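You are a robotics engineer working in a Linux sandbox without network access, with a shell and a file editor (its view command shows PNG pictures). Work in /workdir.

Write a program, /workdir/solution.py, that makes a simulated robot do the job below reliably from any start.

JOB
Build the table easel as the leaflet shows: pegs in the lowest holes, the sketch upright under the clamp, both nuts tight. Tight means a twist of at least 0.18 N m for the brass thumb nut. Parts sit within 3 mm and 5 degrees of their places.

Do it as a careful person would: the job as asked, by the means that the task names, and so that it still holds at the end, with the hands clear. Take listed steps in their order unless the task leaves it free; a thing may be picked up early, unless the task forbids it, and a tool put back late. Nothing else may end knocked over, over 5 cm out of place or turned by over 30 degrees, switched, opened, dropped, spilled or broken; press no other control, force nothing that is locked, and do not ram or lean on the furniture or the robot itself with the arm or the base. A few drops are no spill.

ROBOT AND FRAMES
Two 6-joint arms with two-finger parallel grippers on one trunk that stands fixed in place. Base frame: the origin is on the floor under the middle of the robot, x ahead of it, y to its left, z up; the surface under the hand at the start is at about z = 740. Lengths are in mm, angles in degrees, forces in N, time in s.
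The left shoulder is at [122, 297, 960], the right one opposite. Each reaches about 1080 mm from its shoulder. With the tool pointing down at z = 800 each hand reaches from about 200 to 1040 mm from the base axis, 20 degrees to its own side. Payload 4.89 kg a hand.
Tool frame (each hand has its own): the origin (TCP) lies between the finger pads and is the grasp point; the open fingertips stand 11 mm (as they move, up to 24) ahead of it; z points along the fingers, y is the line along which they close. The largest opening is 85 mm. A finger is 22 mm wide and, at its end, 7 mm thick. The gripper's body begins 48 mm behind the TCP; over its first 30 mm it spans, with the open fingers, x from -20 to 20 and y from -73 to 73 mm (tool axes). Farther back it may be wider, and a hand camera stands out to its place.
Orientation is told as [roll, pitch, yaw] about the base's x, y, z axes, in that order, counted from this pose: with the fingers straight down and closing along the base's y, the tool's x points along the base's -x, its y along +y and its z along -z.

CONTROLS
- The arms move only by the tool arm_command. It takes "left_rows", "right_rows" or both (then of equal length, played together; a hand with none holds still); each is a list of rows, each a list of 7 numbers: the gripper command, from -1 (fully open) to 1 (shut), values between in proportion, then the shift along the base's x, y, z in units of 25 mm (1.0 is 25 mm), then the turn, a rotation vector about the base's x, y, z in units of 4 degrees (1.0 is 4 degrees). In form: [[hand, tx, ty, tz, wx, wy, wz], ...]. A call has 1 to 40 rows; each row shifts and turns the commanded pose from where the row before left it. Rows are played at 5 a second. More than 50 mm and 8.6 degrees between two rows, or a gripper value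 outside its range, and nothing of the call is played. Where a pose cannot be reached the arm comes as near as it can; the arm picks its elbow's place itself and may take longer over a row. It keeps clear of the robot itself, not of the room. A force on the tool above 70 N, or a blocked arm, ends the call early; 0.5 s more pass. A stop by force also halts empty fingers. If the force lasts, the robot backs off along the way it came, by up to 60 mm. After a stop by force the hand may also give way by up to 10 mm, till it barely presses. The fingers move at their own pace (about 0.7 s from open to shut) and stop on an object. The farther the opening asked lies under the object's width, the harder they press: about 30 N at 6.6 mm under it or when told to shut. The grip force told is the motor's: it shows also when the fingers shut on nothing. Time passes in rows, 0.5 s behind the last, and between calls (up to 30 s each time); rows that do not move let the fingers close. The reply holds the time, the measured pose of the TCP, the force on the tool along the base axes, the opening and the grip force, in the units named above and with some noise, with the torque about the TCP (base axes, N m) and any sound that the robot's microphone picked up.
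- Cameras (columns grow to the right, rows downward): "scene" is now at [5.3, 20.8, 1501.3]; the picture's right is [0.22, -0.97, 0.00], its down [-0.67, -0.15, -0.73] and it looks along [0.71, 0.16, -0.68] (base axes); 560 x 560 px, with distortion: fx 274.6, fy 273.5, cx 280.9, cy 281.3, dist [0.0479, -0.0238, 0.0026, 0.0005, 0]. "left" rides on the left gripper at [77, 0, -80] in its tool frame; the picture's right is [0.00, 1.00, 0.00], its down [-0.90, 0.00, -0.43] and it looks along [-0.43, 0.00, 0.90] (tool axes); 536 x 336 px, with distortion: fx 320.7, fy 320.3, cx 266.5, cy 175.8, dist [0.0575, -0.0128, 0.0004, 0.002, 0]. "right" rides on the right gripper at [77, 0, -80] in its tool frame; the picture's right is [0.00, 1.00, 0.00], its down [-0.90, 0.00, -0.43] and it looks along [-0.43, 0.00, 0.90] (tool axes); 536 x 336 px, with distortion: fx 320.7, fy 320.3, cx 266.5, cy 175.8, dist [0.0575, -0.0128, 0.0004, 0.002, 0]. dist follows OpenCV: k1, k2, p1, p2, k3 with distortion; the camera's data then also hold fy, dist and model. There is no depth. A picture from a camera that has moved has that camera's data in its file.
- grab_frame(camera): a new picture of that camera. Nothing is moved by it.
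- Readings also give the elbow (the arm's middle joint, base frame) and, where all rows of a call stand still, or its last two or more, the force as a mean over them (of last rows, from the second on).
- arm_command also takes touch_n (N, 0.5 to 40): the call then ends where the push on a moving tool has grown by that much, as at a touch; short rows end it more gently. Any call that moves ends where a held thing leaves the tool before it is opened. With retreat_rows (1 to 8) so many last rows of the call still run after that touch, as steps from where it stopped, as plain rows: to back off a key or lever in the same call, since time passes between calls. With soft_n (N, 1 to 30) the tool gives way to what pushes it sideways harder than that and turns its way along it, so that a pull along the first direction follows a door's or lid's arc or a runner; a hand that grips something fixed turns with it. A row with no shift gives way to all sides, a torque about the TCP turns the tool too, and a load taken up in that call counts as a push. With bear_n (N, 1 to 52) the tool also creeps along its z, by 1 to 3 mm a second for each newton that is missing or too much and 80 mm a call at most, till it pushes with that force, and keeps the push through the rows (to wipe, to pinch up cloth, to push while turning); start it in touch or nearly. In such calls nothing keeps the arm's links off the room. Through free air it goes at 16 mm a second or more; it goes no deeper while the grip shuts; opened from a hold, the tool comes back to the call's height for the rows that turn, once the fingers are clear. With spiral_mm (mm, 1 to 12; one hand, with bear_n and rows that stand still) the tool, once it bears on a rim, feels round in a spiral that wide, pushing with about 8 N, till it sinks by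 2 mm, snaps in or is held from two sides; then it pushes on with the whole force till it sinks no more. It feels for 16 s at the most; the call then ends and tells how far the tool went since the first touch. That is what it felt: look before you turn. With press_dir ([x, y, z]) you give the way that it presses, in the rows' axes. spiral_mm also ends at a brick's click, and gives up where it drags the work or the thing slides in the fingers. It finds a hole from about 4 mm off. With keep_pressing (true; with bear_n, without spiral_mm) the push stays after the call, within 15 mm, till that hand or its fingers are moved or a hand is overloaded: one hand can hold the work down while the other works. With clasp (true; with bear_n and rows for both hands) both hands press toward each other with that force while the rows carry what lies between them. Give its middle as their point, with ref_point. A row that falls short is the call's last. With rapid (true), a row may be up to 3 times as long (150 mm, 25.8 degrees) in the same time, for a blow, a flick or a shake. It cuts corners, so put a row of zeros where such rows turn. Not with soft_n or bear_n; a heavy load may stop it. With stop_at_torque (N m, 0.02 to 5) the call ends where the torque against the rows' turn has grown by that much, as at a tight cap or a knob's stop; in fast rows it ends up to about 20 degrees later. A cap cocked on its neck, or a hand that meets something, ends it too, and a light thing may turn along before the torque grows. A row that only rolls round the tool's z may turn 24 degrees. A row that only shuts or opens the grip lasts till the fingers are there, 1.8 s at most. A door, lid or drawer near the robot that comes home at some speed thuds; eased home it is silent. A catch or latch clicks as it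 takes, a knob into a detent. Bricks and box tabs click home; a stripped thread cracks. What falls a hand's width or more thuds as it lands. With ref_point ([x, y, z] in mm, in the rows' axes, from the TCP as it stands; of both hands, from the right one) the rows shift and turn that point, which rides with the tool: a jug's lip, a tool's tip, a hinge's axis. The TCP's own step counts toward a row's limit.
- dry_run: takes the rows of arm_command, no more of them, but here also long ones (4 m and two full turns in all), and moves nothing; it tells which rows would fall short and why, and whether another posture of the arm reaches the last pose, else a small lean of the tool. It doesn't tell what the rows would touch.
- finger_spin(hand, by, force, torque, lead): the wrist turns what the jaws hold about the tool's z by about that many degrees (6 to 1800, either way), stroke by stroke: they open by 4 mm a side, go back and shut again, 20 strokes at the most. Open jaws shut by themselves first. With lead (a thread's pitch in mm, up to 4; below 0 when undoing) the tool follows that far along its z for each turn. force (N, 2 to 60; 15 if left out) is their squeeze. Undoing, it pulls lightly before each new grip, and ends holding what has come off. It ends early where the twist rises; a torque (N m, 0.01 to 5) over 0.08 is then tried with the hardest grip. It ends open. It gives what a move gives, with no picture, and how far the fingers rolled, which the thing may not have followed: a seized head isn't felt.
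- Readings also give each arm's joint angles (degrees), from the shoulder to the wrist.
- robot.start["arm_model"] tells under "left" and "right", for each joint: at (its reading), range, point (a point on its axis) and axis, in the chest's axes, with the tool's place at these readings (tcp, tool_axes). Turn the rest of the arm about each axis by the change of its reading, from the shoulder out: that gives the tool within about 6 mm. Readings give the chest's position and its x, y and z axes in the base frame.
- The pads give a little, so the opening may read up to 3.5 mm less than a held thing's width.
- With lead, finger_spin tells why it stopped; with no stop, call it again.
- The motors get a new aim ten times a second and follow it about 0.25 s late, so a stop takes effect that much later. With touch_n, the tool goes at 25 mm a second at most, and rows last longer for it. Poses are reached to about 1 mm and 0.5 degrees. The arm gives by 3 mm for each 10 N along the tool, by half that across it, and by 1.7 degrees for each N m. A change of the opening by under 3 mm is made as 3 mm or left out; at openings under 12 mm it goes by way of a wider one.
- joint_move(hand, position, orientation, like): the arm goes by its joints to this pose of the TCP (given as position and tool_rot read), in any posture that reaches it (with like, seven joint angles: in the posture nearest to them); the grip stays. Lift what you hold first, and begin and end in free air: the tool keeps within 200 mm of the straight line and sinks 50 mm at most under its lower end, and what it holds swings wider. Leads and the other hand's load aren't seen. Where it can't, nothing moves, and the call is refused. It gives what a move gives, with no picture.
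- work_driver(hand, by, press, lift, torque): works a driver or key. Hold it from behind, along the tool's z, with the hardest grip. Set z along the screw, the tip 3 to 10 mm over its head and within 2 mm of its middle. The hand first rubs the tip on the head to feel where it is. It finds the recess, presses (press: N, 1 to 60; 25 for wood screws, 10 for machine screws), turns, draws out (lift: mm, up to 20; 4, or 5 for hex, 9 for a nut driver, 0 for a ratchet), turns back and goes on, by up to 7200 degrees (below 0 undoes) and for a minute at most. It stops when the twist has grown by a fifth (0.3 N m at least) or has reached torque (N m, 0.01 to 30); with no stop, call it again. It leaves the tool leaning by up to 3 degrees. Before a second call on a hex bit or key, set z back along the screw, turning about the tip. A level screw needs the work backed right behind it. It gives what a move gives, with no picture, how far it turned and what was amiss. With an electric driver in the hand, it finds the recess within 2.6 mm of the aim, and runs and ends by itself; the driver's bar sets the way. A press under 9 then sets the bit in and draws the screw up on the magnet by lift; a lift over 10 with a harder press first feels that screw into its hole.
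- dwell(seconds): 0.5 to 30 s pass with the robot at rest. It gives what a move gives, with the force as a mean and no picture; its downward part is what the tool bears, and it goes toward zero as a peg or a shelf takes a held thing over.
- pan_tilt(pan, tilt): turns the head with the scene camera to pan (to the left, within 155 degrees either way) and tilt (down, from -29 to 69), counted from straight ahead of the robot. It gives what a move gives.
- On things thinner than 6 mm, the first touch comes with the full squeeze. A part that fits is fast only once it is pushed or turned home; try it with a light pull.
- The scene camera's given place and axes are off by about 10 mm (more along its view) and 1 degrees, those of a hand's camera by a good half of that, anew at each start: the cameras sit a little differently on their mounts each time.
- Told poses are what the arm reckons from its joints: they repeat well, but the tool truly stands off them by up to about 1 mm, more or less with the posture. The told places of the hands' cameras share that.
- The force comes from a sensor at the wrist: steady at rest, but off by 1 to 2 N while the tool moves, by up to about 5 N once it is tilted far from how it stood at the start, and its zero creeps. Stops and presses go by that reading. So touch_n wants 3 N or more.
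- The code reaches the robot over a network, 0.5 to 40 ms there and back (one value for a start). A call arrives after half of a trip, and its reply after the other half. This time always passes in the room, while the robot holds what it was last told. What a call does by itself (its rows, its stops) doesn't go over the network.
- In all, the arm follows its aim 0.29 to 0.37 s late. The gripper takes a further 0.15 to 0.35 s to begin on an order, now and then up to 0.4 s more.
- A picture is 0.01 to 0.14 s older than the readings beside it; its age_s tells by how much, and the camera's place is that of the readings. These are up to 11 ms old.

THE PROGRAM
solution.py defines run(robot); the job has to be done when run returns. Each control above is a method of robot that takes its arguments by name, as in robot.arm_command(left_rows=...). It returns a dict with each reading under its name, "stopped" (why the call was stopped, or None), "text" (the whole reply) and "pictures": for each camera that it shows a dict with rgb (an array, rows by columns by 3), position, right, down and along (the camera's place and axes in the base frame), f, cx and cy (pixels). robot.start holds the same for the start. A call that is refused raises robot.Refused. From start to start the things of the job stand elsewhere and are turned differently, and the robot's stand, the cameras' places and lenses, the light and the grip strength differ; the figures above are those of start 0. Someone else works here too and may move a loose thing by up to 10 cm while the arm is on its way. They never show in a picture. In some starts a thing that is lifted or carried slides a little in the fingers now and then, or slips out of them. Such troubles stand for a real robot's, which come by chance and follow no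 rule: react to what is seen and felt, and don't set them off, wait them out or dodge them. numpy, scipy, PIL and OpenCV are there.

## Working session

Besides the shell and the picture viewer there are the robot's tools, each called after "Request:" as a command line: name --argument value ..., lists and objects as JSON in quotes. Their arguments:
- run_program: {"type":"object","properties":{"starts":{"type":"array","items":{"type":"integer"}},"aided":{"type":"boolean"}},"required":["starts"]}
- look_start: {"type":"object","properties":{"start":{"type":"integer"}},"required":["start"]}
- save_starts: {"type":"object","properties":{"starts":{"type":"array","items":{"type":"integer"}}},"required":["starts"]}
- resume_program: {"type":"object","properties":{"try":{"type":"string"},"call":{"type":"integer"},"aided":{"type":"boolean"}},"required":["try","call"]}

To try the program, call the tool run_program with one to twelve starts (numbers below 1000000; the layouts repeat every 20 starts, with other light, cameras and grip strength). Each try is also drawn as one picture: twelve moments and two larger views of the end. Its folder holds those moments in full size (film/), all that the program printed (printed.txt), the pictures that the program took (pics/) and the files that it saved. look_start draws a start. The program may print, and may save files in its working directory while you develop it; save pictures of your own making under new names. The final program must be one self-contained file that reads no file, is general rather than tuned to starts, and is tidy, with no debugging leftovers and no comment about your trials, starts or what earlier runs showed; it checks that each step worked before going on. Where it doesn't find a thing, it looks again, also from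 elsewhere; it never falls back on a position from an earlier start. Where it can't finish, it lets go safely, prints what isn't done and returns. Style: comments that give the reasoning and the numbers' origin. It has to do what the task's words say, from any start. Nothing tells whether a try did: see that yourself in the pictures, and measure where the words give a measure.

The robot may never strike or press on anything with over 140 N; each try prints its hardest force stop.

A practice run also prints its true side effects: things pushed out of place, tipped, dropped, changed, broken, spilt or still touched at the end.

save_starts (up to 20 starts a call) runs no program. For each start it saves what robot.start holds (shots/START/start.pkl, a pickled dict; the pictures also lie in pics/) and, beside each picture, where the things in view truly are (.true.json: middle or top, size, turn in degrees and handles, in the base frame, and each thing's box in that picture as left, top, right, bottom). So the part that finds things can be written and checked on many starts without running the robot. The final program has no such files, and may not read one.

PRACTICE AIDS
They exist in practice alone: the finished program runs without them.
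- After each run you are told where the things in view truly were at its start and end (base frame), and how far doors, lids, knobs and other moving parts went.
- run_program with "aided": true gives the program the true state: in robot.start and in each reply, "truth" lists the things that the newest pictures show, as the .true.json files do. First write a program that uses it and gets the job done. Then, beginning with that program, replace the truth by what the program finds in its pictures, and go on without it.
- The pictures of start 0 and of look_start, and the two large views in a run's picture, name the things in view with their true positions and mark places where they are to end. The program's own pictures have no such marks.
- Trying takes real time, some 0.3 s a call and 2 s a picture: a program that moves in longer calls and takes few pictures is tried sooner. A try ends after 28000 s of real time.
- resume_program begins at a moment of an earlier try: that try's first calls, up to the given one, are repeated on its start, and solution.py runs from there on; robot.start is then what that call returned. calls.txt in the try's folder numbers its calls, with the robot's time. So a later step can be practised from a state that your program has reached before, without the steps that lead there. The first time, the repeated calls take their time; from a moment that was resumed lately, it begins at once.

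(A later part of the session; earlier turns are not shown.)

View /workdir/m0.png

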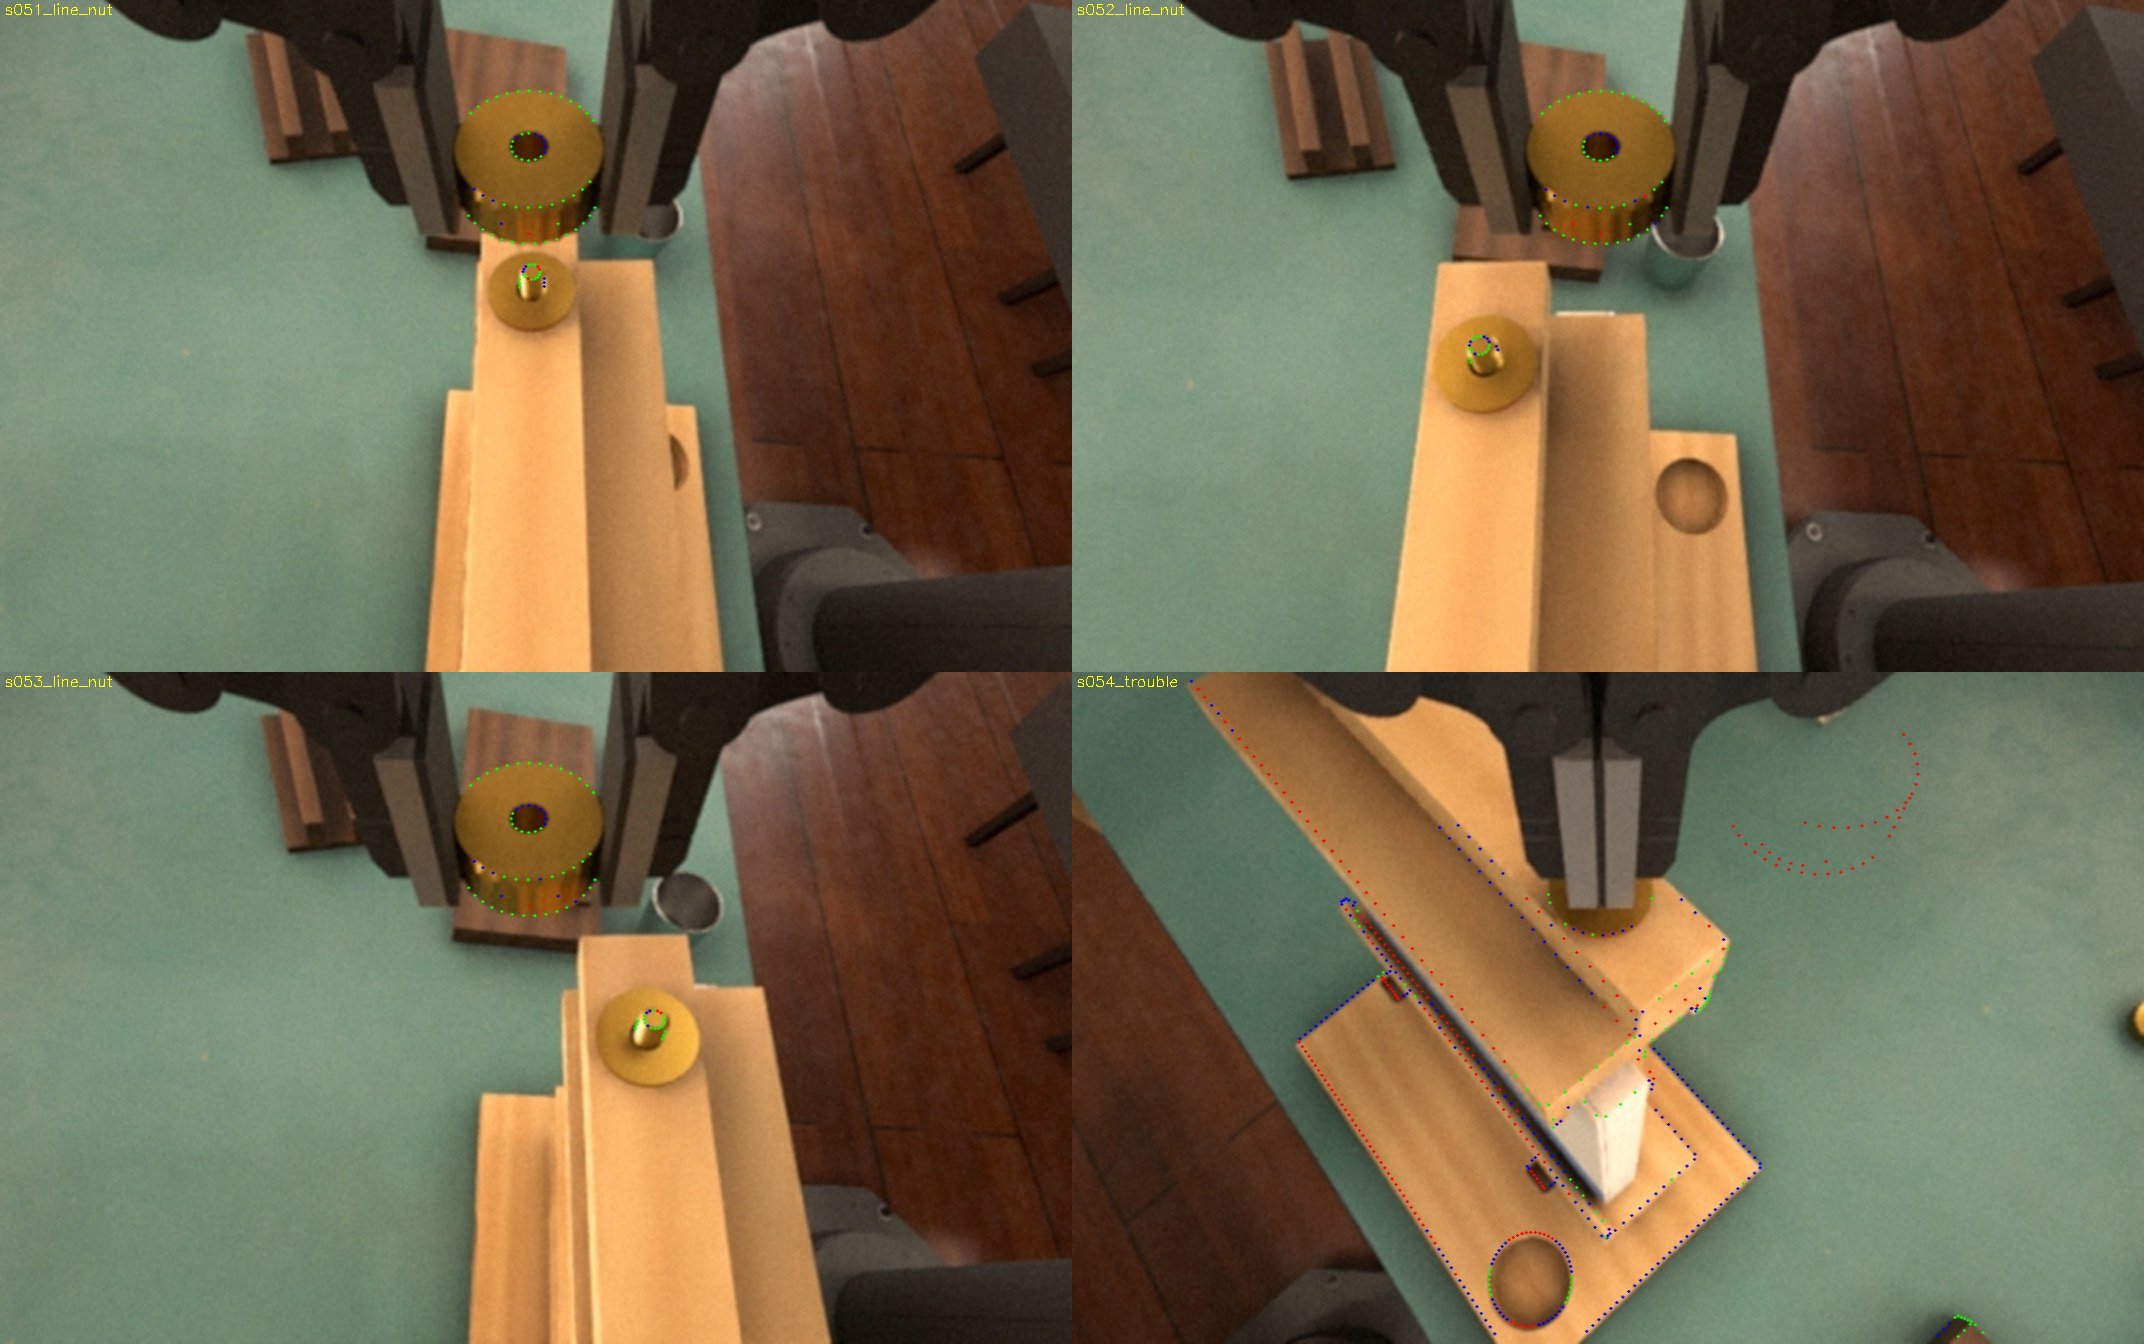

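```bash
cd /workdir/dev; ./lg.sh 042_start127 8 3 | cut -c1-200; echo; ./lg.sh 042_start128 8 3 | cut -c1-200; echo;  ./lg.sh 042_start124 8 3 | cut -c1-200
```

```text
 434.2 [ 0.6 -0.27 -1.75 0.2 -0.1 -0.22] [ 0.09 -0.4 4.1 ] [-0.02 -0.07 0.02] 50.00
 435.0 [ 0.7 -0.42 -1.98 0.2 -0.1 -0.22] [-0.02 -1.13 8.34] [-0.05 -0.01 -0. ] 50.00
 439.0 result [ 0.77 0.15 -1.83 0.09 -0.28 -0.2 ] 0.94 [0.94, 0.72, 0.5]
 439.0 == checkpoint 10
 439.0 take rail left merit -0.6 cost 0.0 opening 46
 447.2 sight rail [-0.46 0.33 -0.42 -0. -0. 0.06] 0.96
 450.3 down [-0.28 -0.13 -0.01 -0. 0.1 0.14] [-0.1 0.5 -0.3] None 
 452.2 shut [-0.31 -0.03 0.09 -0. 0.1 0.14] 0.00 22.00 [-0.06 0.61 -0.41]
 454.1 TROUBLE the fingers did not close on the rail 
 515.7 hunt rail 0.89 [720.04 338.3 746.4 ] 5
 515.7 close 0.99 [719.85 338.73 746.05] tilt 0.00
 515.7 == checkpoint 110

 391.8 [-0.06 -1.15 0.86 -0.52 0. 0.28] [0.59 0.19 1.67] [ 0.04 0.08 -0.02] 15.50
 392.7 [-0.15 -1.16 -0.63 -0.62 0. 0.28] [0.39 0.02 3.06] [-0.05 0.06 -0.01] 15.50
 396.9 result [ 0.18 0.21 -1.37 -0.07 -0.16 0.56] 0.88 [0.88, 0.88, 0.86]
 396.9 == checkpoint 9
 396.9 take clamp left merit -0.9 cost 0.0 opening 72
 405.5 sight clamp [ 2.8 0.93 0.76 -0. 0. -0.85] 0.97
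 408.4 # left ['stopped in row 11 (left hand): TOUCH'] [-0.3 0.7 -1.1] 72.00
 408.4 down [ 0.19 0.36 -9.81 0.4 -0.2 -0.14] [0.8 0.8 1. ] stopped in row 11 (left hand): TOUCH
 408.4 TROUBLE the fingers met something on the way down to the clamp 
 474.2 hunt clamp 0.92 [700.29 378.05 748.38] 5
 474.2 close 0.93 [700.11 377.84 748.88] tilt 0.00
 474.2 == checkpoint 109

 69.0 sight cup [ 0.85 -1.81 0.81 0. -0. -0.01] 0.71
 72.2 down [ 1.19 -0.78 0.35 -0.1 0.1 -0.01] [0.1 0.1 0.1] None 
 74.0 shut [ 0.99 -0.58 -0.85 -0.2 0.1 -0.01] 47.40 44.30 [-0.06 -0.16 1.12]
 80.1 in hand [-0.69 -0.06 -0.13 -0. -0.02 -0. ] 0.86
 84.0 # right ['stopped in row 17 (right hand): TOUCH'] [0.3 0.1 0. ] 47.40
 84.0 set down [0.09 0.04 1.38] [ 0. -0.4 0.7] stopped in row 17 (right hand): TOUCH
 87.4 take base left merit -4.4 cost 4.4 opening 60
 94.6 sight base [-0.9 -8.6 -1.53 0. 0. 3.77] 0.22
 94.6 TROUBLE the base is not where it was 
 130.1 == checkpoint 100
 130.1 take base left merit -7.4 cost 4.4 opening 60
 167.7 sight base [ 0.4 -0.26 -0.45 -0. 0. -0.04] 0.95
 170.7 down [ 0.09 -0.18 0.92 -0.15 0.1 -0.43] [ 0.2 1.2 -0.6] None 
 173.2 shut [-0.05 0.01 0.73 -0.21 -0.01 -0.37] 38.10 44.50 [-0.11 1.48 -0.24]
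 176.9 # left ['stopped in row 7 (left hand): the held thing left the tool'] [ 0.1 0.9 -8.1] 38.10
 176.9 TROUBLE the base has slipped out of the fingers 
 211.8 == checkpoint 200
 211.8 take ledge left merit -10.0 cost 10.0 opening 72
 249.1 sight ledge [-0.07 -0.17 -0.71 0. -0. 0.03] 0.93
```

```bash
cd /workdir; ls runs/042_start124 | grep -v -E "^(s0|v[0-9]|state)"; cat runs/042_start124/printed.txt | tail -5; ls runs | tail -15; ls; cat dev/p3_parts.py | sed -n 1,110p
```

```text
calls.txt
film
film.png
log.txt
pics
printed.txt
solution.py
While setting the base: the base is not where it was.
While setting the base: the base has slipped out of the fingers.
The easel is built.
039_start96
040_start91
041_start89
042_start120
042_start121
042_start122
042_start123
042_start124
042_start125
042_start126
042_start127
042_start128
042_start97
042_start98
042_start99
dev
m0.png
m1.png
m2.png
pics
runs
shots
solution.py
start0


# ---------------------------------------------------------------------------
# The kit. Sizes were measured on the parts; places follow the leaflet.
# In each part's frame x runs along the easel's width, -y is the front and z is up.
# ---------------------------------------------------------------------------
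SPAN = 60.0             # the uprights stand this far to each side of the middle
PLATE = 19.8            # the top of the base's plate, which stands on low feet
SOCKET_DEPTH = 36.0
POST = 235.0            # an upright's wood; its stud goes on to STUD_TIP
STUD_TIP = 257.0
LOW_HOLE = 68.0         # the lowest of three peg holes, 35 mm apart
BOARD = 12.0            # thickness of ledge, clamp and rail
LEDGE_Z = LOW_HOLE + 7  # the ledge lies on the pegs' 14 mm heads
CANVAS = np.array([178.0, 16.0, 127.0])
SOCKETS = shift(0, 28.6, 57.3) @ rx(-10)            # top of the base's block, leaning back
FEET = SOCKETS @ shift(0, 0, -SOCKET_DEPTH)         # the sockets' floors
# A socket is 0.5 mm wider than its upright, which therefore sags back by 0.8 degrees more.
EASEL = FEET @ shift(0, 0, SOCKET_DEPTH / 2) @ rx(-0.8) @ shift(0, 0, -SOCKET_DEPTH / 2)
RECESS = shift(82, -50, PLATE)
FLIP = rx(180)
ROUND = ("peg", "washer", "nut", "cup")
SEATS = {                                           # where the block keeps its small parts
    "nut": [shift(60, -28, 20), shift(60, 28, 20)],
    "washer": [shift(-70, -24, 28), shift(-15, -24, 28)],
    "peg": [shift(-70, 24, 4), shift(-15, 24, 4)],
}


def base_shape():
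    s = Shape()
    s.box((240, 160, 17), shift(0, 0, PLATE - 8.5))
    s.solids.append((shift(0, 0, 1.5), np.array([110.0, 70.0, 1.5])))
    s.box((190, 38, 44), SOCKETS @ shift(0, 0, -22), skip=("-z",))
    for side in (-1, 1):
        s.rim(SOCKETS @ shift(side * SPAN), 22.5, 16.5)
    s.ring(RECESS, 44.4)
    return s


def upright_shape():
    s = Shape()
    s.box((22, 16, POST - 8), shift(0, 0, POST / 2), skip=("-z", "+z"))
    for z, up in ((0, -1), (POST, 1)):      # the ends have chamfers 2 mm wide and 4 mm high
        for side in (-1, 1):
            s.edge((-11, 8 * side, z - 4 * up), (11, 8 * side, z - 4 * up), side * Y, unit((0, 2 * side, up)), step=2)
            s.edge((11 * side, -8, z - 4 * up), (11 * side, 8, z - 4 * up), side * X, unit((2 * side, 0, up)), step=2)
            s.edge((-9, 6 * side, z), (9, 6 * side, z), up * Z, unit((0, 2 * side, up)), step=2)
            s.edge((9 * side, -6, z), (9 * side, 6, z), up * Z, unit((2 * side, 0, up)), step=2)
        s.solids.append((shift(0, 0, z - 2 * up), np.array([9.0, 6.0, 2.0])))
    for k in range(3):
        for side in (-1, 1):
            s.ring(shift(0, 8 * side, LOW_HOLE + 35 * k) @ rx(-90 * side), 8.2)
    s.round(shift(), POST, STUD_TIP - 1, 5.8)
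    s.ring(shift(0, 0, STUD_TIP), 3.9, outer=True)      # the flat on the stud's chamfered tip
    s.solids.append((shift(0, 0, (POST + STUD_TIP) / 2 - 1), np.array([2.0, 2.0, 11.5])))
    return s


def slider_shape(length):
    """Ledge or clamp; the origin is on the board's underside, between the square holes."""
    s = Shape()
    for side in (-1, 1):
        s.rim(shift(side * SPAN, 0, BOARD), 23, 17)
        s.rim(shift(side * SPAN) @ FLIP, 23, 17)
    if length == 200:       # the ledge: one lip, on top at the front
        s.box((length, 50, BOARD), shift(0, -9, 6), skip=("-y+z",))
        s.box((length, 3.8, 5.4), shift(0, -32, 14.7), skip=("-z",))
    else:                   # the clamp: two lips underneath
        s.box((length, 50, BOARD), shift(0, -9, 6), skip=("-y-z", "+y-z"))
        for y in (-32, 14):
            s.box((length, 3.8, 5.4), shift(0, y, -2.7), skip=("+z",))
    return s


def rail_shape():
    s = Shape()
    s.box((170, 24, BOARD), shift(0, 0, 6))
    for side in (-1, 1):
        s.ring(shift(side * SPAN, 0, BOARD), 7.9)
        s.ring(shift(side * SPAN) @ FLIP, 7.9)
    return s


def turned_shape(*sections, bore=None):
    """A round part from (z0, z1, d0, d1) sections; its solids are the inscribed boxes."""
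    s = Shape()
    for z0, z1, d0, d1 in sections:
        if z1 - z0 > 3:
            s.round(shift(), z0, z1, d0, d1)
        s.ring(shift(0, 0, z0) @ FLIP, d0, outer=True)
        s.ring(shift(0, 0, z1), d1, outer=True)
        for a in (0, 30, 60):
            s.solids.append((shift(0, 0, (z0 + z1) / 2) @ rz(a), np.array([0.35 * d0, 0.35 * d0, (z1 - z0) / 2])))
    if bore:
        s.ring(shift(0, 0, sections[0][0]) @ FLIP, bore)
        s.ring(shift(0, 0, sections[-1][1]), bore)
    return s


def peg_shape():
    """The origin is at the tip of the 16 mm pin, which tapers over its first 2 mm."""
    s = turned_shape((1.7, 16, 7.7, 7.7), (16.4, 47.7, 13.7, 13.7))
    s.solids.append((shift(0, 0, 1), np.array([1.8, 1.8, 1.0])))
    return s


def cup_shape():
    s = turned_shape((0, 49.8, 41.5, 48))
    s.ring(shift(0, 0, 49.6), 45)
```

```bash
cd /workdir; ls runs/042_start128/pics | tail -5; ls runs/042_start128/film | tail; cat dev/x_dev.py; cat dev/build.py; cat dev/t_st.py; grep -n "canvas" -A6 runs/042_start128/log.txt | cut -c1-160 | sed -n 1,50p
```

```text
481_right.png
487_right.json
487_right.png
501_right.json
501_right.png
02_95s.png
03_125s.png
04_160s.png
05_209s.png
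06_298s.png
07_373s.png
08_462s.png
09_570s.png
10_926s.png
11_1063s.png
import pickle,os,time,base64
np.set_printoptions(precision=2,suppress=True,linewidth=200)
DEV={'n':0,'W':None,'shots':True}
def log(*a):
    W=DEV['W']; t=max(x.reply['time_s'] for x in W.arms) if W else 0
    print('%6.1f'%t,*[('%.2f'%x if isinstance(x,float) else x) for x in a],flush=True,file=DEV.setdefault('file',None) or DEV.update(file=open('log.txt','w')) or DEV['file'])
def heard(a):
    if DEV['W'] and extra(a): log('   #',a.side,extra(a),a.force,a.width)
def shot(name,v,things,screens=(),s=2):
    if not DEV['shots']: return
    v=copy.copy(v); v.load=[]
    im=cv2.resize(v.rgb[:,:,::-1],None,fx=s,fy=s,interpolation=cv2.INTER_CUBIC)
    for th in things:
        t=Trace(v,th.shape,inv(v.pose)@th.pose,[*screens,*[b for o in things if o is not th for b in o.solids()]]).search(2.5); m=t.match(np.zeros(len(t.uv)),1)[0]
        for p,mm in zip(t.uv,m): cv2.circle(im,tuple((((p+.5)*s-.5)*16).round().astype(int)),14,(0,255,0) if abs(mm)<.7 else (255,0,0) if abs(mm)<2 else (0,0,255),-1,cv2.LINE_AA,4)
    DEV['n']+=1; cv2.imwrite('s%03d_%s.jpg'%(DEV['n'],name),im,[cv2.IMWRITE_JPEG_QUALITY,88])
def keep(v):
    W=DEV['W']; DEV['v']=DEV.get('v',0)+1
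    if DEV['shots']:
        pickle.dump(dict(rgb=v.rgb,f=v.f[0],fy=v.f[1],cx=v.c[0],cy=v.c[1],dist=v.dist,tool=v.tool,width=v.width,side=v.arm.side,mount=v.arm.mount,teal=v.arm.teal,table=W.table,top=W.top,time=v.arm.reply['time_s'],
            things=[(t.kind,t.pose,t.place,t.held) for t in W.things if t.kind in SHAPES]),open('v%03d.pkl'%DEV['v'],'wb'))
    return v
def extra(a): return [l.split('; the commanded')[0].replace('the force on the tool changed by as much as was asked','TOUCH') for l in a.reply['text'].split('\n') if not l.startswith(('left_','right_','left joints','right joints','chest','head','time_s'))] or ''
def checkpoint(W,step):
    st=dict(doubted=W.doubted,block_x=W.block_x,step=step,table=W.table,top=W.top,things=[(t.kind,t.pose,t.place) for t in W.things],arms=[(a.mount,a.teal,a.opening,a.aim) for a in W.arms],time=max(x.reply['time_s'] for x in W.arms))
    pickle.dump(st,open('state_%02d.pkl'%(step+100*DEV.setdefault(step,0)),'wb')); log('== checkpoint',step+100*DEV[step]); DEV[step]+=1
def restore(W,st):
    W.table,W.top=st['table'],st['top']; W.things=[]
    for k,p,pl in st['things']:
        p=twist(untwist(p)); t=Thing(k,p); t.place=pl; W.things.append(t)
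        if k=='base': W.base=t
    for a,(m,te,o,aim) in zip(W.arms,st['arms']): a.mount,a.teal,a.opening,a.aim=m,te,o,aim
    W.doubted=st.get('doubted',{k for k in COUNTS if W.missing(k)}); W.block_x=st.get('block_x',next((t.pose[:3,0] for t in W.loose('block')),None))
    return st['step']
# build.py [final] [strict] [stop=N] [resume=TRY:STEP] [extra files]
import sys,glob,pickle,base64
src=''.join(open(p).read() for p in sorted(glob.glob('/workdir/dev/p[0-9]*_*.py')))
args=sys.argv[1:]; kv=dict(a.split('=') for a in args if '=' in a)
if 'final' in args: src=''.join(l for l in src.splitlines(True) if not l.rstrip().endswith('#DEV'))
else:
    res=None
    if 'resume' in kv:
        t,k=kv['resume'].split(':'); raw=open(f'/workdir/runs/{t}/state_{int(k):02d}.pkl','rb').read(); res=base64.b64encode(raw).decode()
        tm=pickle.loads(raw)['time']; calls=[l.split() for l in open(f'/workdir/runs/{t}/calls.txt')]
        print('resume at call',[c for c in calls if abs(float(c[1])-tm)<.16],tm)
    src+='\n\n'+open('/workdir/dev/x_dev.py').read()+f'\nSTRICT={"strict" in args}\nSTOP={kv.get("stop",99)}\nRESUME={res!r}\n'
    for e in args:
        if e.endswith('.py'): src+='\n\n'+open('/workdir/dev/'+e).read()
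open('/workdir/solution.py','w').write(src)
print(len(src.splitlines()),'lines')
from offline import *
g=load('x_dev.py'); globals().update(g); g['log']=lambda *a:print(*[('%.2f'%x if isinstance(x,float) else x) for x in a]); g['extra']=lambda a:''
def state(run,n):
    W=Job(FakeRobot(0)); DEV['W']=W; restore(W,pickle.load(open(f'/workdir/runs/{run}/state_{n:02d}.pkl','rb')))
    for a in W.arms: a.pose=a.aim=a.rest
    return W
12:  36.2   found canvas 0.83 [ 799.72 -283.73  747.86] -69
13-  36.2   found block 0.89 [ 632.39 -293.38  739.86] 84
14-  36.2   seat nut 0.93 0.95238096
15-  36.2   seat nut 0.91 0.95238096
16-  36.2   seat washer 0.85 0.91126555
17-  36.2   seat washer 0.85 0.93002445
18-  36.2   seat peg 0.30 0.068027206
--
189: 366.2 take canvas right merit 0.0 cost 0.0 opening 38
190- 370.2   arrived 2.69 0.24
191: 370.2 sight canvas [ 0.5   0.19 -0.23  0.    0.    0.04] 0.90
192- 373.2   down [ 0.58 -0.01 -0.08  0.2   0.1  -0.27] [0.  0.6 0.4] None 
193- 375.0   shut [ 0.58 -0.01 -0.28  0.2   0.1  -0.27] 15.50 44.00 [-0.12  0.24  0.77]
194- 383.2   arrived 0.20 0.35
195- 383.2   in hand [ 0.   -0.01 -0.07  0.   -0.01 -0.01] 0.72
196- 383.2   loose [ 0.   -0.54 -0.01] 0.73 0.73
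197- 383.2   easel [-1.73 -0.16  0.93 -0.   -0.   -0.32] 0.76
```

```bash
cd /workdir; ls shots | head -3; f=$(ls shots/0/pics/*scene*.true.json shots/0/*scene*.true.json 2>/dev/null | head -1); python3 -c "
import json,sys
d=json.load(open('$f'))
print(type(d)); 
for t in (d if isinstance(d,list) else d.get('things',d)): print(t)
" | cut -c1-260; ls runs/042_start128/pics | grep -c true; sed -n 189,215p runs/042_start128/log.txt | cut -c1-150
```

```text
0
1
10
<class 'dict'>
{'name': 'easel base', 'centre': [752.0, 100.0, 770.0], 'size': [240.0, 160.0, 61.0], 'yaw': 88.0, 'tilt': 0, 'foot_top_z': [740.0, 801.0], 'box': [267, 270, 338, 314]}
{'name': 'canvas ledge', 'centre': [644.0, 440.0, 749.0], 'size': [200.0, 50.0, 18.0], 'yaw': -88.0, 'tilt': 0, 'foot_top_z': [740.0, 758.0], 'box': [181, 285, 237, 305]}
{'name': 'sketched canvas', 'centre': [778.0, -161.0, 811.0], 'size': [178.0, 16.0, 127.0], 'yaw': -98.0, 'tilt': 0, 'foot_top_z': [748.0, 875.0], 'box': [349, 266, 410, 307]}
{'name': 'canvas clamp', 'centre': [729.0, 328.0, 749.0], 'size': [164.0, 50.0, 18.0], 'yaw': -80.0, 'tilt': 0, 'foot_top_z': [740.0, 758.0], 'box': [223, 277, 267, 291]}
{'name': 'top rail', 'centre': [807.0, 420.0, 746.0], 'size': [170.0, 24.0, 12.0], 'yaw': -88.0, 'tilt': 0, 'foot_top_z': [740.0, 752.0], 'box': [210, 263, 251, 275]}
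{'name': 'steel water cup', 'centre': [534.0, 151.0, 765.0], 'size': [48.0, 47.0, 50.0], 'yaw': -10.0, 'tilt': 0, 'foot_top_z': [740.0, 790.0], 'box': [269, 320, 283, 340]}
{'name': 'easel upright', 'centre': [515.0, 489.0, 748.0], 'size': [22.0, 16.0, 257.0], 'yaw': 4.0, 'tilt': 90, 'foot_top_z': [740.0, 756.0], 'box': [146, 310, 217, 327]}
{'name': 'ledge peg', 'centre': [927.0, -76.0, 764.0], 'size': [14.0, 14.0, 48.0], 'yaw': 23.0, 'tilt': 0, 'foot_top_z': [740.0, 788.0]}
{'name': 'brass washer', 'centre': [533.0, -111.0, 769.0], 'size': [21.0, 21.0, 2.0], 'yaw': -97.0, 'tilt': 0, 'foot_top_z': [768.0, 770.0], 'box': [354, 344, 361, 351]}
{'name': 'easel upright', 'centre': [579.0, 470.0, 748.0], 'size': [22.0, 16.0, 257.0], 'yaw': -2.0, 'tilt': 90, 'foot_top_z': [740.0, 756.0], 'box': [162, 296, 228, 317]}
{'name': 'ledge peg', 'centre': [609.0, -35.0, 764.0], 'size': [14.0, 14.0, 48.0], 'yaw': -93.0, 'tilt': 0, 'foot_top_z': [740.0, 788.0], 'box': [333, 318, 339, 329]}
{'name': 'brass washer', 'centre': [527.0, -166.0, 769.0], 'size': [21.0, 21.0, 2.0], 'yaw': -97.0, 'tilt': 0, 'foot_top_z': [768.0, 770.0], 'box': [373, 350, 380, 356]}
{'name': 'brass thumb nut', 'centre': [514.0, -240.0, 767.0], 'size': [27.0, 27.0, 15.0], 'yaw': -97.0, 'tilt': 0, 'foot_top_z': [760.0, 775.0], 'box': [397, 358, 408, 367]}
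{'name': 'brass thumb nut', 'centre': [569.0, -246.0, 767.0], 'size': [27.0, 27.0, 15.0], 'yaw': -97.0, 'tilt': 0, 'foot_top_z': [760.0, 775.0], 'box': [398, 343, 408, 352]}
{'name': 'small parts block', 'centre': [549.0, -183.0, 754.0], 'size': [200.0, 100.0, 28.0], 'yaw': -97.0, 'tilt': 0, 'foot_top_z': [740.0, 768.0], 'box': [345, 328, 416, 378]}
{'name': 'canvas holder', 'centre': [778.0, -161.0, 755.0], 'size': [120.0, 70.0, 30.0], 'yaw': -98.0, 'tilt': 0, 'foot_top_z': [740.0, 770.0], 'box': [355, 292, 391, 311]}
0
 366.2 take canvas right merit 0.0 cost 0.0 opening 38
 370.2   arrived 2.69 0.24
 370.2 sight canvas [ 0.5   0.19 -0.23  0.    0.    0.04] 0.90
 373.2   down [ 0.58 -0.01 -0.08  0.2   0.1  -0.27] [0.  0.6 0.4] None 
 375.0   shut [ 0.58 -0.01 -0.28  0.2   0.1  -0.27] 15.50 44.00 [-0.12  0.24  0.77]
 383.2   arrived 0.20 0.35
 383.2   in hand [ 0.   -0.01 -0.07  0.   -0.01 -0.01] 0.72
 383.2   loose [ 0.   -0.54 -0.01] 0.73 0.73
 383.2   easel [-1.73 -0.16  0.93 -0.   -0.   -0.32] 0.76
 383.2   mate [-0.45 -0.04 -0.05  0.    0.11  0.02] 0.75 top [-0.04 -0.05 -0.05]
 383.2   mate [-0.12  0.14  0.    0.14  0.01 -0.  ] 0.63 top [-0.06 -0.39 -0.  ]
 389.3      [-0.09 -1.    8.   -0.72  0.1   0.3 ] [0. 0. 0.] [0. 0. 0.] 15.50
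 390.1      [ 0.12 -1.1   5.86 -0.52  0.    0.28] [0.29 0.51 2.14] [-0.01  0.03 -0.  ] 15.50
 391.0      [ 0.03 -1.    3.78 -0.62  0.    0.28] [ 0.09 -0.06  2.94] [ 0.01 -0.04 -0.01] 15.50
 391.8      [-0.06 -1.15  0.86 -0.52  0.    0.28] [0.59 0.19 1.67] [ 0.04  0.08 -0.02] 15.50
 392.7      [-0.15 -1.16 -0.63 -0.62  0.    0.28] [0.39 0.02 3.06] [-0.05  0.06 -0.01] 15.50
 396.9   result [ 0.18  0.21 -1.37 -0.07 -0.16  0.56] 0.88 [0.88, 0.88, 0.86]
 396.9 == checkpoint 9
 396.9 take clamp left merit -0.9 cost 0.0 opening 72
 401.9   arrived 0.78 0.33
 405.5   arrived 1.22 0.27
 405.5 sight clamp [ 2.8   0.93  0.76 -0.    0.   -0.85] 0.97
 408.4    # left ['stopped in row 11 (left hand): TOUCH'] [-0.3  0.7 -1.1] 72.00
 408.4   down [ 0.19  0.36 -9.81  0.4  -0.2  -0.14] [0.8 0.8 1. ] stopped in row 11 (left hand): the force on the tool changed by as much as was asked
 408.4 TROUBLE the fingers met something on the way down to the clamp 
 413.6   arrived 1.24 0.44
 431.1   arrived 1.03 0.35
```

View /workdir/runs/042_start128/film.png

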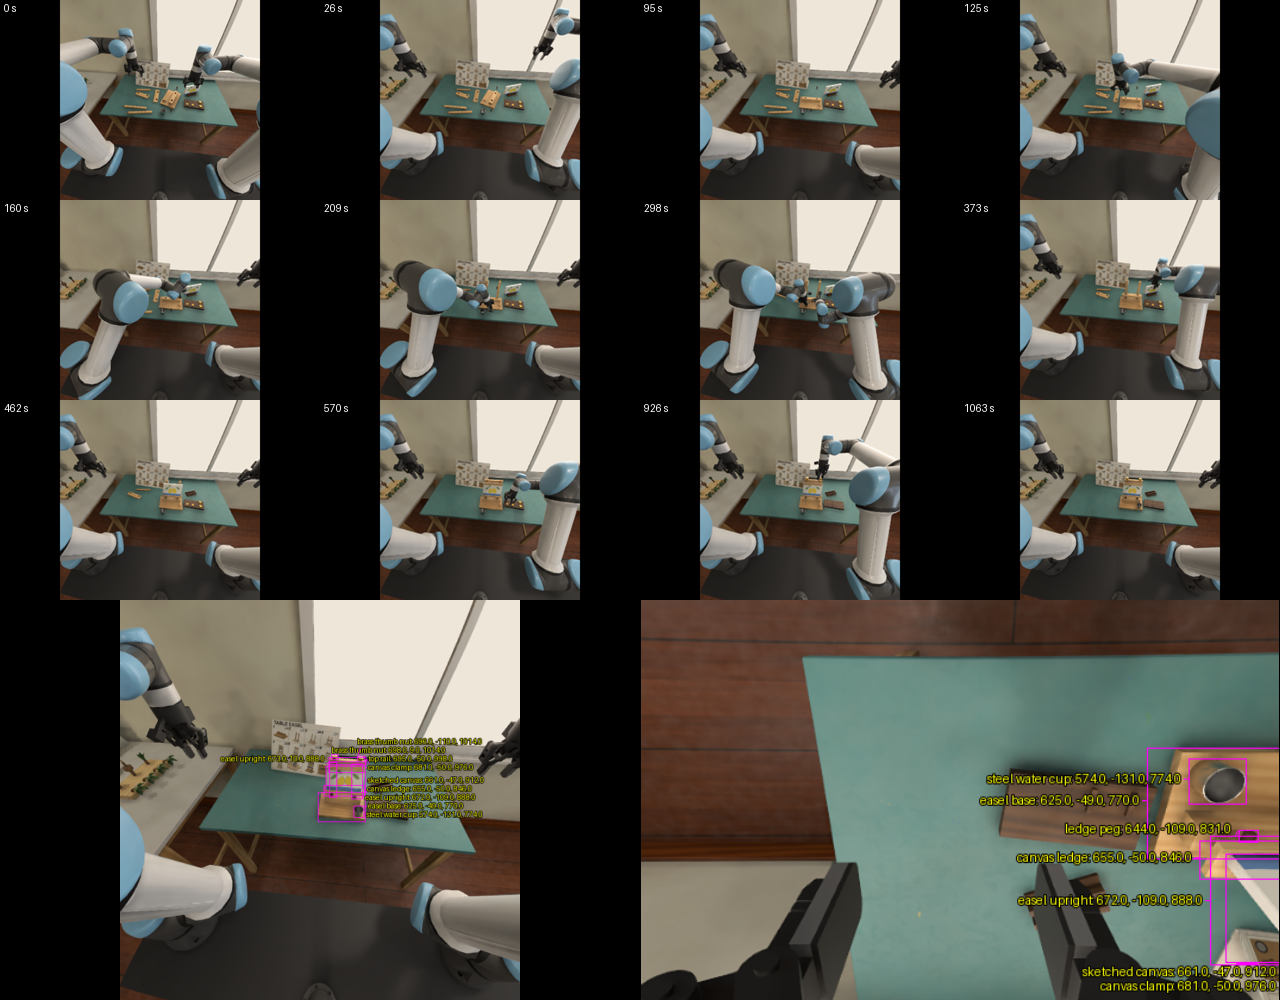

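```bash
cd /workdir/dev; cat vw.py; cat t_hand.py | head -20; cat p4_fit.py; sed -n 110,156p p3_parts.py
```

```text
# offline access to the views kept by a dev run
import pickle,glob,offline
g=offline.load('x_dev.py'); globals().update({k:v for k,v in g.items() if not k.startswith('__')})
g['log']=lambda *a:print(*[('%.2f'%x if isinstance(x,float) else x) for x in a]); g['extra']=lambda a:''
def load(run,n):
    d=pickle.load(open(glob.glob(f'/workdir/runs/{run}*/v{n:03d}.pkl')[0] if isinstance(n,int) else n,'rb'))
    W=Job(offline.FakeRobot(0)); a=W.arms[d['side']=='right']; DEV['W']=W
    a.mount,a.teal,a.pose,a.aim,a.width,a.opening=d['mount'],d['teal'],d['tool'],d['tool'],d['width'],d['width']
    W.table,W.top=d['table'],d['top']
    for k,p,pl,h in d['things']:
        t=Thing(k,p); t.place,t.held=pl,h; W.things.append(t)
        if k=='base': W.base=t
        if h is not None: a.load=t
    W.solids()
    return W,a,View(d,a)
def zoom(v,things,at,half=45,s=7,screens=()):
    c=v.project(at)[0].round().astype(int); x0,y0=np.clip(c-half,0,v.size-2*half)
    im=cv2.resize(np.ascontiguousarray(v.rgb[y0:y0+2*half,x0:x0+2*half,::-1]),None,fx=s,fy=s,interpolation=cv2.INTER_CUBIC)
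    for th in things:
        t=Trace(v,th.shape,inv(v.pose)@th.pose,[*screens,*[b for o in things if o is not th for b in o.solids()]]).search(2.5); m=t.match(np.zeros(len(t.uv)),1)[0]
        for p,mm in zip(t.uv,m): cv2.circle(im,tuple((((p-[x0,y0]+.5)*s-.5)*16).round().astype(int)),26,(0,255,0) if abs(mm)<.7 else (255,0,0) if abs(mm)<2 else (0,0,255),-1,cv2.LINE_AA,4)
    return im
# t_hand.py RUN:TIME ... : zoomed in-hand views with the stored held pose
from vw import *
import sys
from mont import mont
def find(run,tm):
    c=[(abs(d['time']-tm),p) for p in sorted(glob.glob(f'/workdir/runs/{run}/v*.pkl')) for d in [pickle.load(open(p,'rb'))] if any(t[3] is not None for t in d['things']) and d['time']<tm+.2]
    return min(c)[1]
if __name__=='__main__':
    ims=[]
    for a in sys.argv[1:]:
        run,tm=a.split(':'); W,arm,v=load(None,find('028_start'+run if len(run)<4 else run,float(tm)))
        im=zoom(v,[arm.load],arm.pose@np.array([0,0,25,1.])[:3] if 0 else apply(arm.pose,(0,0,25)),half=96,s=2)[::-1,::-1].copy(); cv2.putText(im,a+' '+arm.load.kind,(4,16),0,.55,(0,255,255),1); ims.append(im)
    mont(ims,'/workdir/m0.png',4,1,flip=False)


# ---------------------------------------------------------------------------
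# Pictures, and fitting a shape's edges to them.
# ---------------------------------------------------------------------------
class View:
    """A hand camera's picture, with its lens and its pose."""

    def __init__(self, picture, arm):
        self.rgb = np.asarray(picture["rgb"])
        self.size = np.array(self.rgb.shape[1::-1])
        self.f = np.array([picture["f"], picture.get("fy", picture["f"])])
        self.c = np.array([picture["cx"], picture["cy"]])
        self.dist = np.asarray(picture.get("dist", np.zeros(5)), float)
        self.arm, self.tool, self.width = arm, arm.pose, arm.width
        self.load = []      # the boxes of what the hand held, once that is measured
        self.hang()
        # Brightness and two colour differences. Colour weighs double: it tells things
        # apart, while brightness also steps at shadows.
        r, g, b = np.moveaxis(cv2.GaussianBlur(self.rgb.astype(np.float32), (0, 0), 0.6), 2, 0)
        self.tones = np.dstack([(r + g + b) / 3, r - g, 0.5 * (r + g) - b])

    def hang(self):
        """Set the pose by the arm's camera mount, and mark the pixels that show the fingers.
        The camera's told place strays from the told TCP by about 2 mm, whichever way the
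        hand is turned. The fingers go by the TCP, so the camera is hung on that."""
        self.pose = self.tool @ self.arm.mount
        self.blind = self.covered([(self.tool @ T, half) for T, half in finger_boxes(self.width)], 3)

    def covered(self, solids, border):
        """The pixels that the boxes cover, with a border."""
        mask = np.zeros(self.rgb.shape[:2], np.uint8)
        for solid in solids:
            points = apply(inv(self.pose), corners(*solid))
            if points[:, 2].min() > 10:
                cv2.fillConvexPoly(mask, cv2.convexHull(self.pixels(points).astype(np.int32)), 1)
        return cv2.dilate(mask, np.ones((2 * border + 1,) * 2, np.uint8)) > 0

    def tints(self):
        """Logarithms of red over green, blue over green and green. A camera's colour cast
        and gain only add a constant to each."""
        r, g, b = np.moveaxis(np.log(cv2.GaussianBlur(self.rgb.astype(np.float32), (0, 0), 0.8) + 4), 2, 0)
        return np.dstack([r - g, b - g, g])

    def pixels(self, in_camera):
        x, y = (in_camera[:, :2] / np.maximum(in_camera[:, 2:], 1.0)).T
        k1, k2, p1, p2, k3 = self.dist
        r2 = np.minimum(x * x + y * y, 2.5)
        radial = 1 + r2 * (k1 + r2 * (k2 + r2 * k3))
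        return np.c_[x * radial + 2 * p1 * x * y + p2 * (r2 + 2 * x * x),
                     y * radial + p1 * (r2 + 2 * y * y) + 2 * p2 * x * y] * self.f + self.c

    def project(self, points):
        return self.pixels(apply(inv(self.pose), np.reshape(points, (-1, 3))))

    def shows(self, uv, border=3):
        ok = ((uv > border) & (uv < self.size - 1 - border)).all(1)
        ok[ok] = ~self.blind[uv[ok, 1].round().astype(int), uv[ok, 0].round().astype(int)]
        return ok

    def rays(self, uv):
        lens = np.array([[self.f[0], 0, self.c[0]], [0, self.f[1], self.c[1]], [0, 0, 1]])
        p = cv2.undistortPoints(np.reshape(uv, (-1, 1, 2)).astype(float), lens, self.dist).reshape(-1, 2)
        return unit(np.c_[p, np.ones(len(p))] @ self.pose[:3, :3].T)

    def at_height(self, uv, z):
        rays = self.rays(uv)
        return self.pose[:3, 3] + rays * ((z - self.pose[2, 3]) / rays[:, 2:])

    def steps(self, uv, normal, reach):
        """The steepness of the picture along each normal, every half pixel."""
        offsets = np.arange(-reach - 1, reach + 1.01, 0.5)
        tangent = normal[:, ::-1] * [-1, 1]
        profile = 0
        for side in (-1.2, 0, 1.2):
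            grid = (uv + side * tangent)[:, None] + offsets[:, None] * normal[:, None]
            profile = profile + cv2.remap(self.tones, grid.astype(np.float32), None, cv2.INTER_CUBIC,
                                          borderMode=cv2.BORDER_REPLICATE) / 3
        return offsets[2:-2], np.linalg.norm(profile[:, 4:] - profile[:, :-4], axis=2) / 2


class Trace:
    """The edge points of one shape in one picture, each with the steps found near it."""
    FAINT = 2.5     # grey levels a pixel: wood grain and the cameras' noise stay under this

    def __init__(self, view, shape, in_camera, screens=()):
        self.view = view
        eye = inv(in_camera)[:3, 3]
        points, tangents, worth = shape.seen_from(eye)
        cam = apply(in_camera, points)
        uv = view.pixels(cam)
        along = view.pixels(apply(in_camera, points + 0.5 * tangents)) - uv
        keep = (cam[:, 2] > 30) & view.shows(uv) & (np.linalg.norm(along, axis=1) * cam[:, 2] > 0.15 * view.f[0])
        keep[keep] = ~hidden(points[keep], eye, shape.solids)
        keep[keep] = ~hidden(apply(view.pose, cam[keep]), view.pose[:3, 3], [*screens, *view.load], 0.8)
        self.points, self.uv, self.worth = points[keep], uv[keep], worth[keep]
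        self.normal = unit(along[keep])[:, ::-1] * [-1, 1]

    def search(self, reach):
        """Keep the three steepest steps within reach of each point."""
        self.found = np.full((len(self.uv), 3), 1e3)
        self.steep = np.zeros((len(self.uv), 3))
        if len(self.uv):
            offsets, s = self.view.steps(self.uv, self.normal, reach)
            a, b, c = s[:, :-2], s[:, 1:-1], s[:, 2:]
            peaks = np.where((b >= a) & (b > c) & (b > self.FAINT), b, 0)
            where = offsets[1:-1] + 0.25 * (a - c) / np.minimum(a - 2 * b + c, -1e-6)
            best = np.argsort(-peaks, 1)[:, :3]
            self.steep = np.take_along_axis(peaks, best, 1)
            self.found = np.where(self.steep > 0, np.take_along_axis(where, best, 1), 1e3)
        return self

    def across(self, in_camera):
        return ((self.view.pixels(apply(in_camera, self.points)) - self.uv) * self.normal).sum(1)

    def match(self, across, scale):
        """Each point's distance to its likeliest step, and a weight that discounts strays."""
        miss = self.found - across[:, None]
        weight = self.steep / (self.steep + 8) / (1 + (miss / scale) ** 2) ** 2
        best = weight.argmax(1)[:, None]
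        return np.take_along_axis(miss, best, 1)[:, 0], np.take_along_axis(weight, best, 1)[:, 0]


def adjust(sightings, poses, sigma, reaches=(8, 4, 2.5)):
    """Fit parameters so that shapes meet the edges in pictures.

    sightings: (view, shape, screens) each; poses(x): each shape's pose in its
    camera's frame; sigma: how far each parameter may be off beforehand.
    Returns the parameters and the last traces with their misses.
    """
    sigma = np.asarray(sigma, float)
    x = np.zeros(len(sigma))
    for reach in reaches:
        traces = [Trace(view, shape, T, screens).search(reach)
                  for (view, shape, screens), T in zip(sightings, poses(x))]

        def across(at):
            return [t.across(T) for t, T in zip(traces, poses(at))]

        start, x0 = np.concatenate(across(x)), x.copy()
        slope = np.array([(np.concatenate(across(x + 0.01 * e)) - start) / 0.01 for e in np.eye(len(x))]).T
        cuts = np.cumsum([len(t.uv) for t in traces])[:-1]
        for scale in np.geomspace(0.8 * reach, 0.25 * reach, 6):
            now = np.split(start + slope @ (x - x0), cuts)
            miss, weight = map(np.concatenate, zip(*[t.match(a, scale) for t, a in zip(traces, now)]))
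            # Neighbouring points share their errors, so each counts as good to 1 px only.
            normal = slope.T @ (slope * weight[:, None]) + np.diag(sigma ** -2)
            x = x + np.linalg.solve(normal, slope.T @ (weight * miss) - x / sigma ** 2)
    for t, a in zip(traces, across(x)):
        t.miss = t.match(a, 1.0)[0]
    return x, traces
    s.ring(shift(0, 0, 49.6), 45)
    s.solids += [(shift(0, 0, 37) @ rz(a), np.array([15.8, 15.8, 11.5])) for a in (0, 30, 60)]
    return s


def plain_shape(size, lift=0.0):
    s = Shape()
    s.box(size, shift(0, 0, lift + size[2] / 2))
    return s


def leaflet_shape():
    """A card that leans back by 32 degrees, and the foot plate behind it."""
    s = Shape()
    s.box((425, 2, 312), rx(-32) @ shift(0, 1, 156), skip=("+y",))
    s.solids.append((shift(0, 75, 2), np.array([212.0, 75.0, 2.0])))
    return s


def block_shape():
    """The small parts' block, with a ridge under each washer."""
    s = plain_shape((200, 100, 20))
    s.solids += [(seat @ shift(0, 0, -4), np.array([4.0, 18.0, 4.0])) for seat in SEATS["washer"]]
    return s


def holder_shape():
    s = plain_shape((120, 70, 8))
    s.solids.append((shift(0, 0, 15), np.array([60.0, 16.0, 15.0])))
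    return s


SHAPES = {
    "base": base_shape(),
    "upright": upright_shape(),
    "peg": peg_shape(),
    "ledge": slider_shape(200),
    "canvas": plain_shape(CANVAS),
    "clamp": slider_shape(164),
    "rail": rail_shape(),
    "washer": turned_shape((0, 2, 21, 21), bore=6.4),
    "nut": turned_shape((0, 4, 15, 15), (5, 15, 25.8, 25), bore=5.9),
    "cup": cup_shape(),
    "block": block_shape(),
    "holder": holder_shape(),
    "leaflet": leaflet_shape(),
}
```

```bash
cd /workdir/dev; python3 -c "
from mont import mont
import glob
d='/workdir/runs/042_start128/'
fs=[glob.glob(d+'s*_'+x+'.jpg')[0] for x in ['sight_canvas','line_canvas','done_canvas','line_clamp']]
print(fs)
mont(fs,'/workdir/m0.png',2,0.9)"
```

```text
['/workdir/runs/042_start128/s021_sight_canvas.jpg', '/workdir/runs/042_start128/s022_line_canvas.jpg', '/workdir/runs/042_start128/s023_done_canvas.jpg', '/workdir/runs/042_start128/s028_line_clamp.jpg']
```

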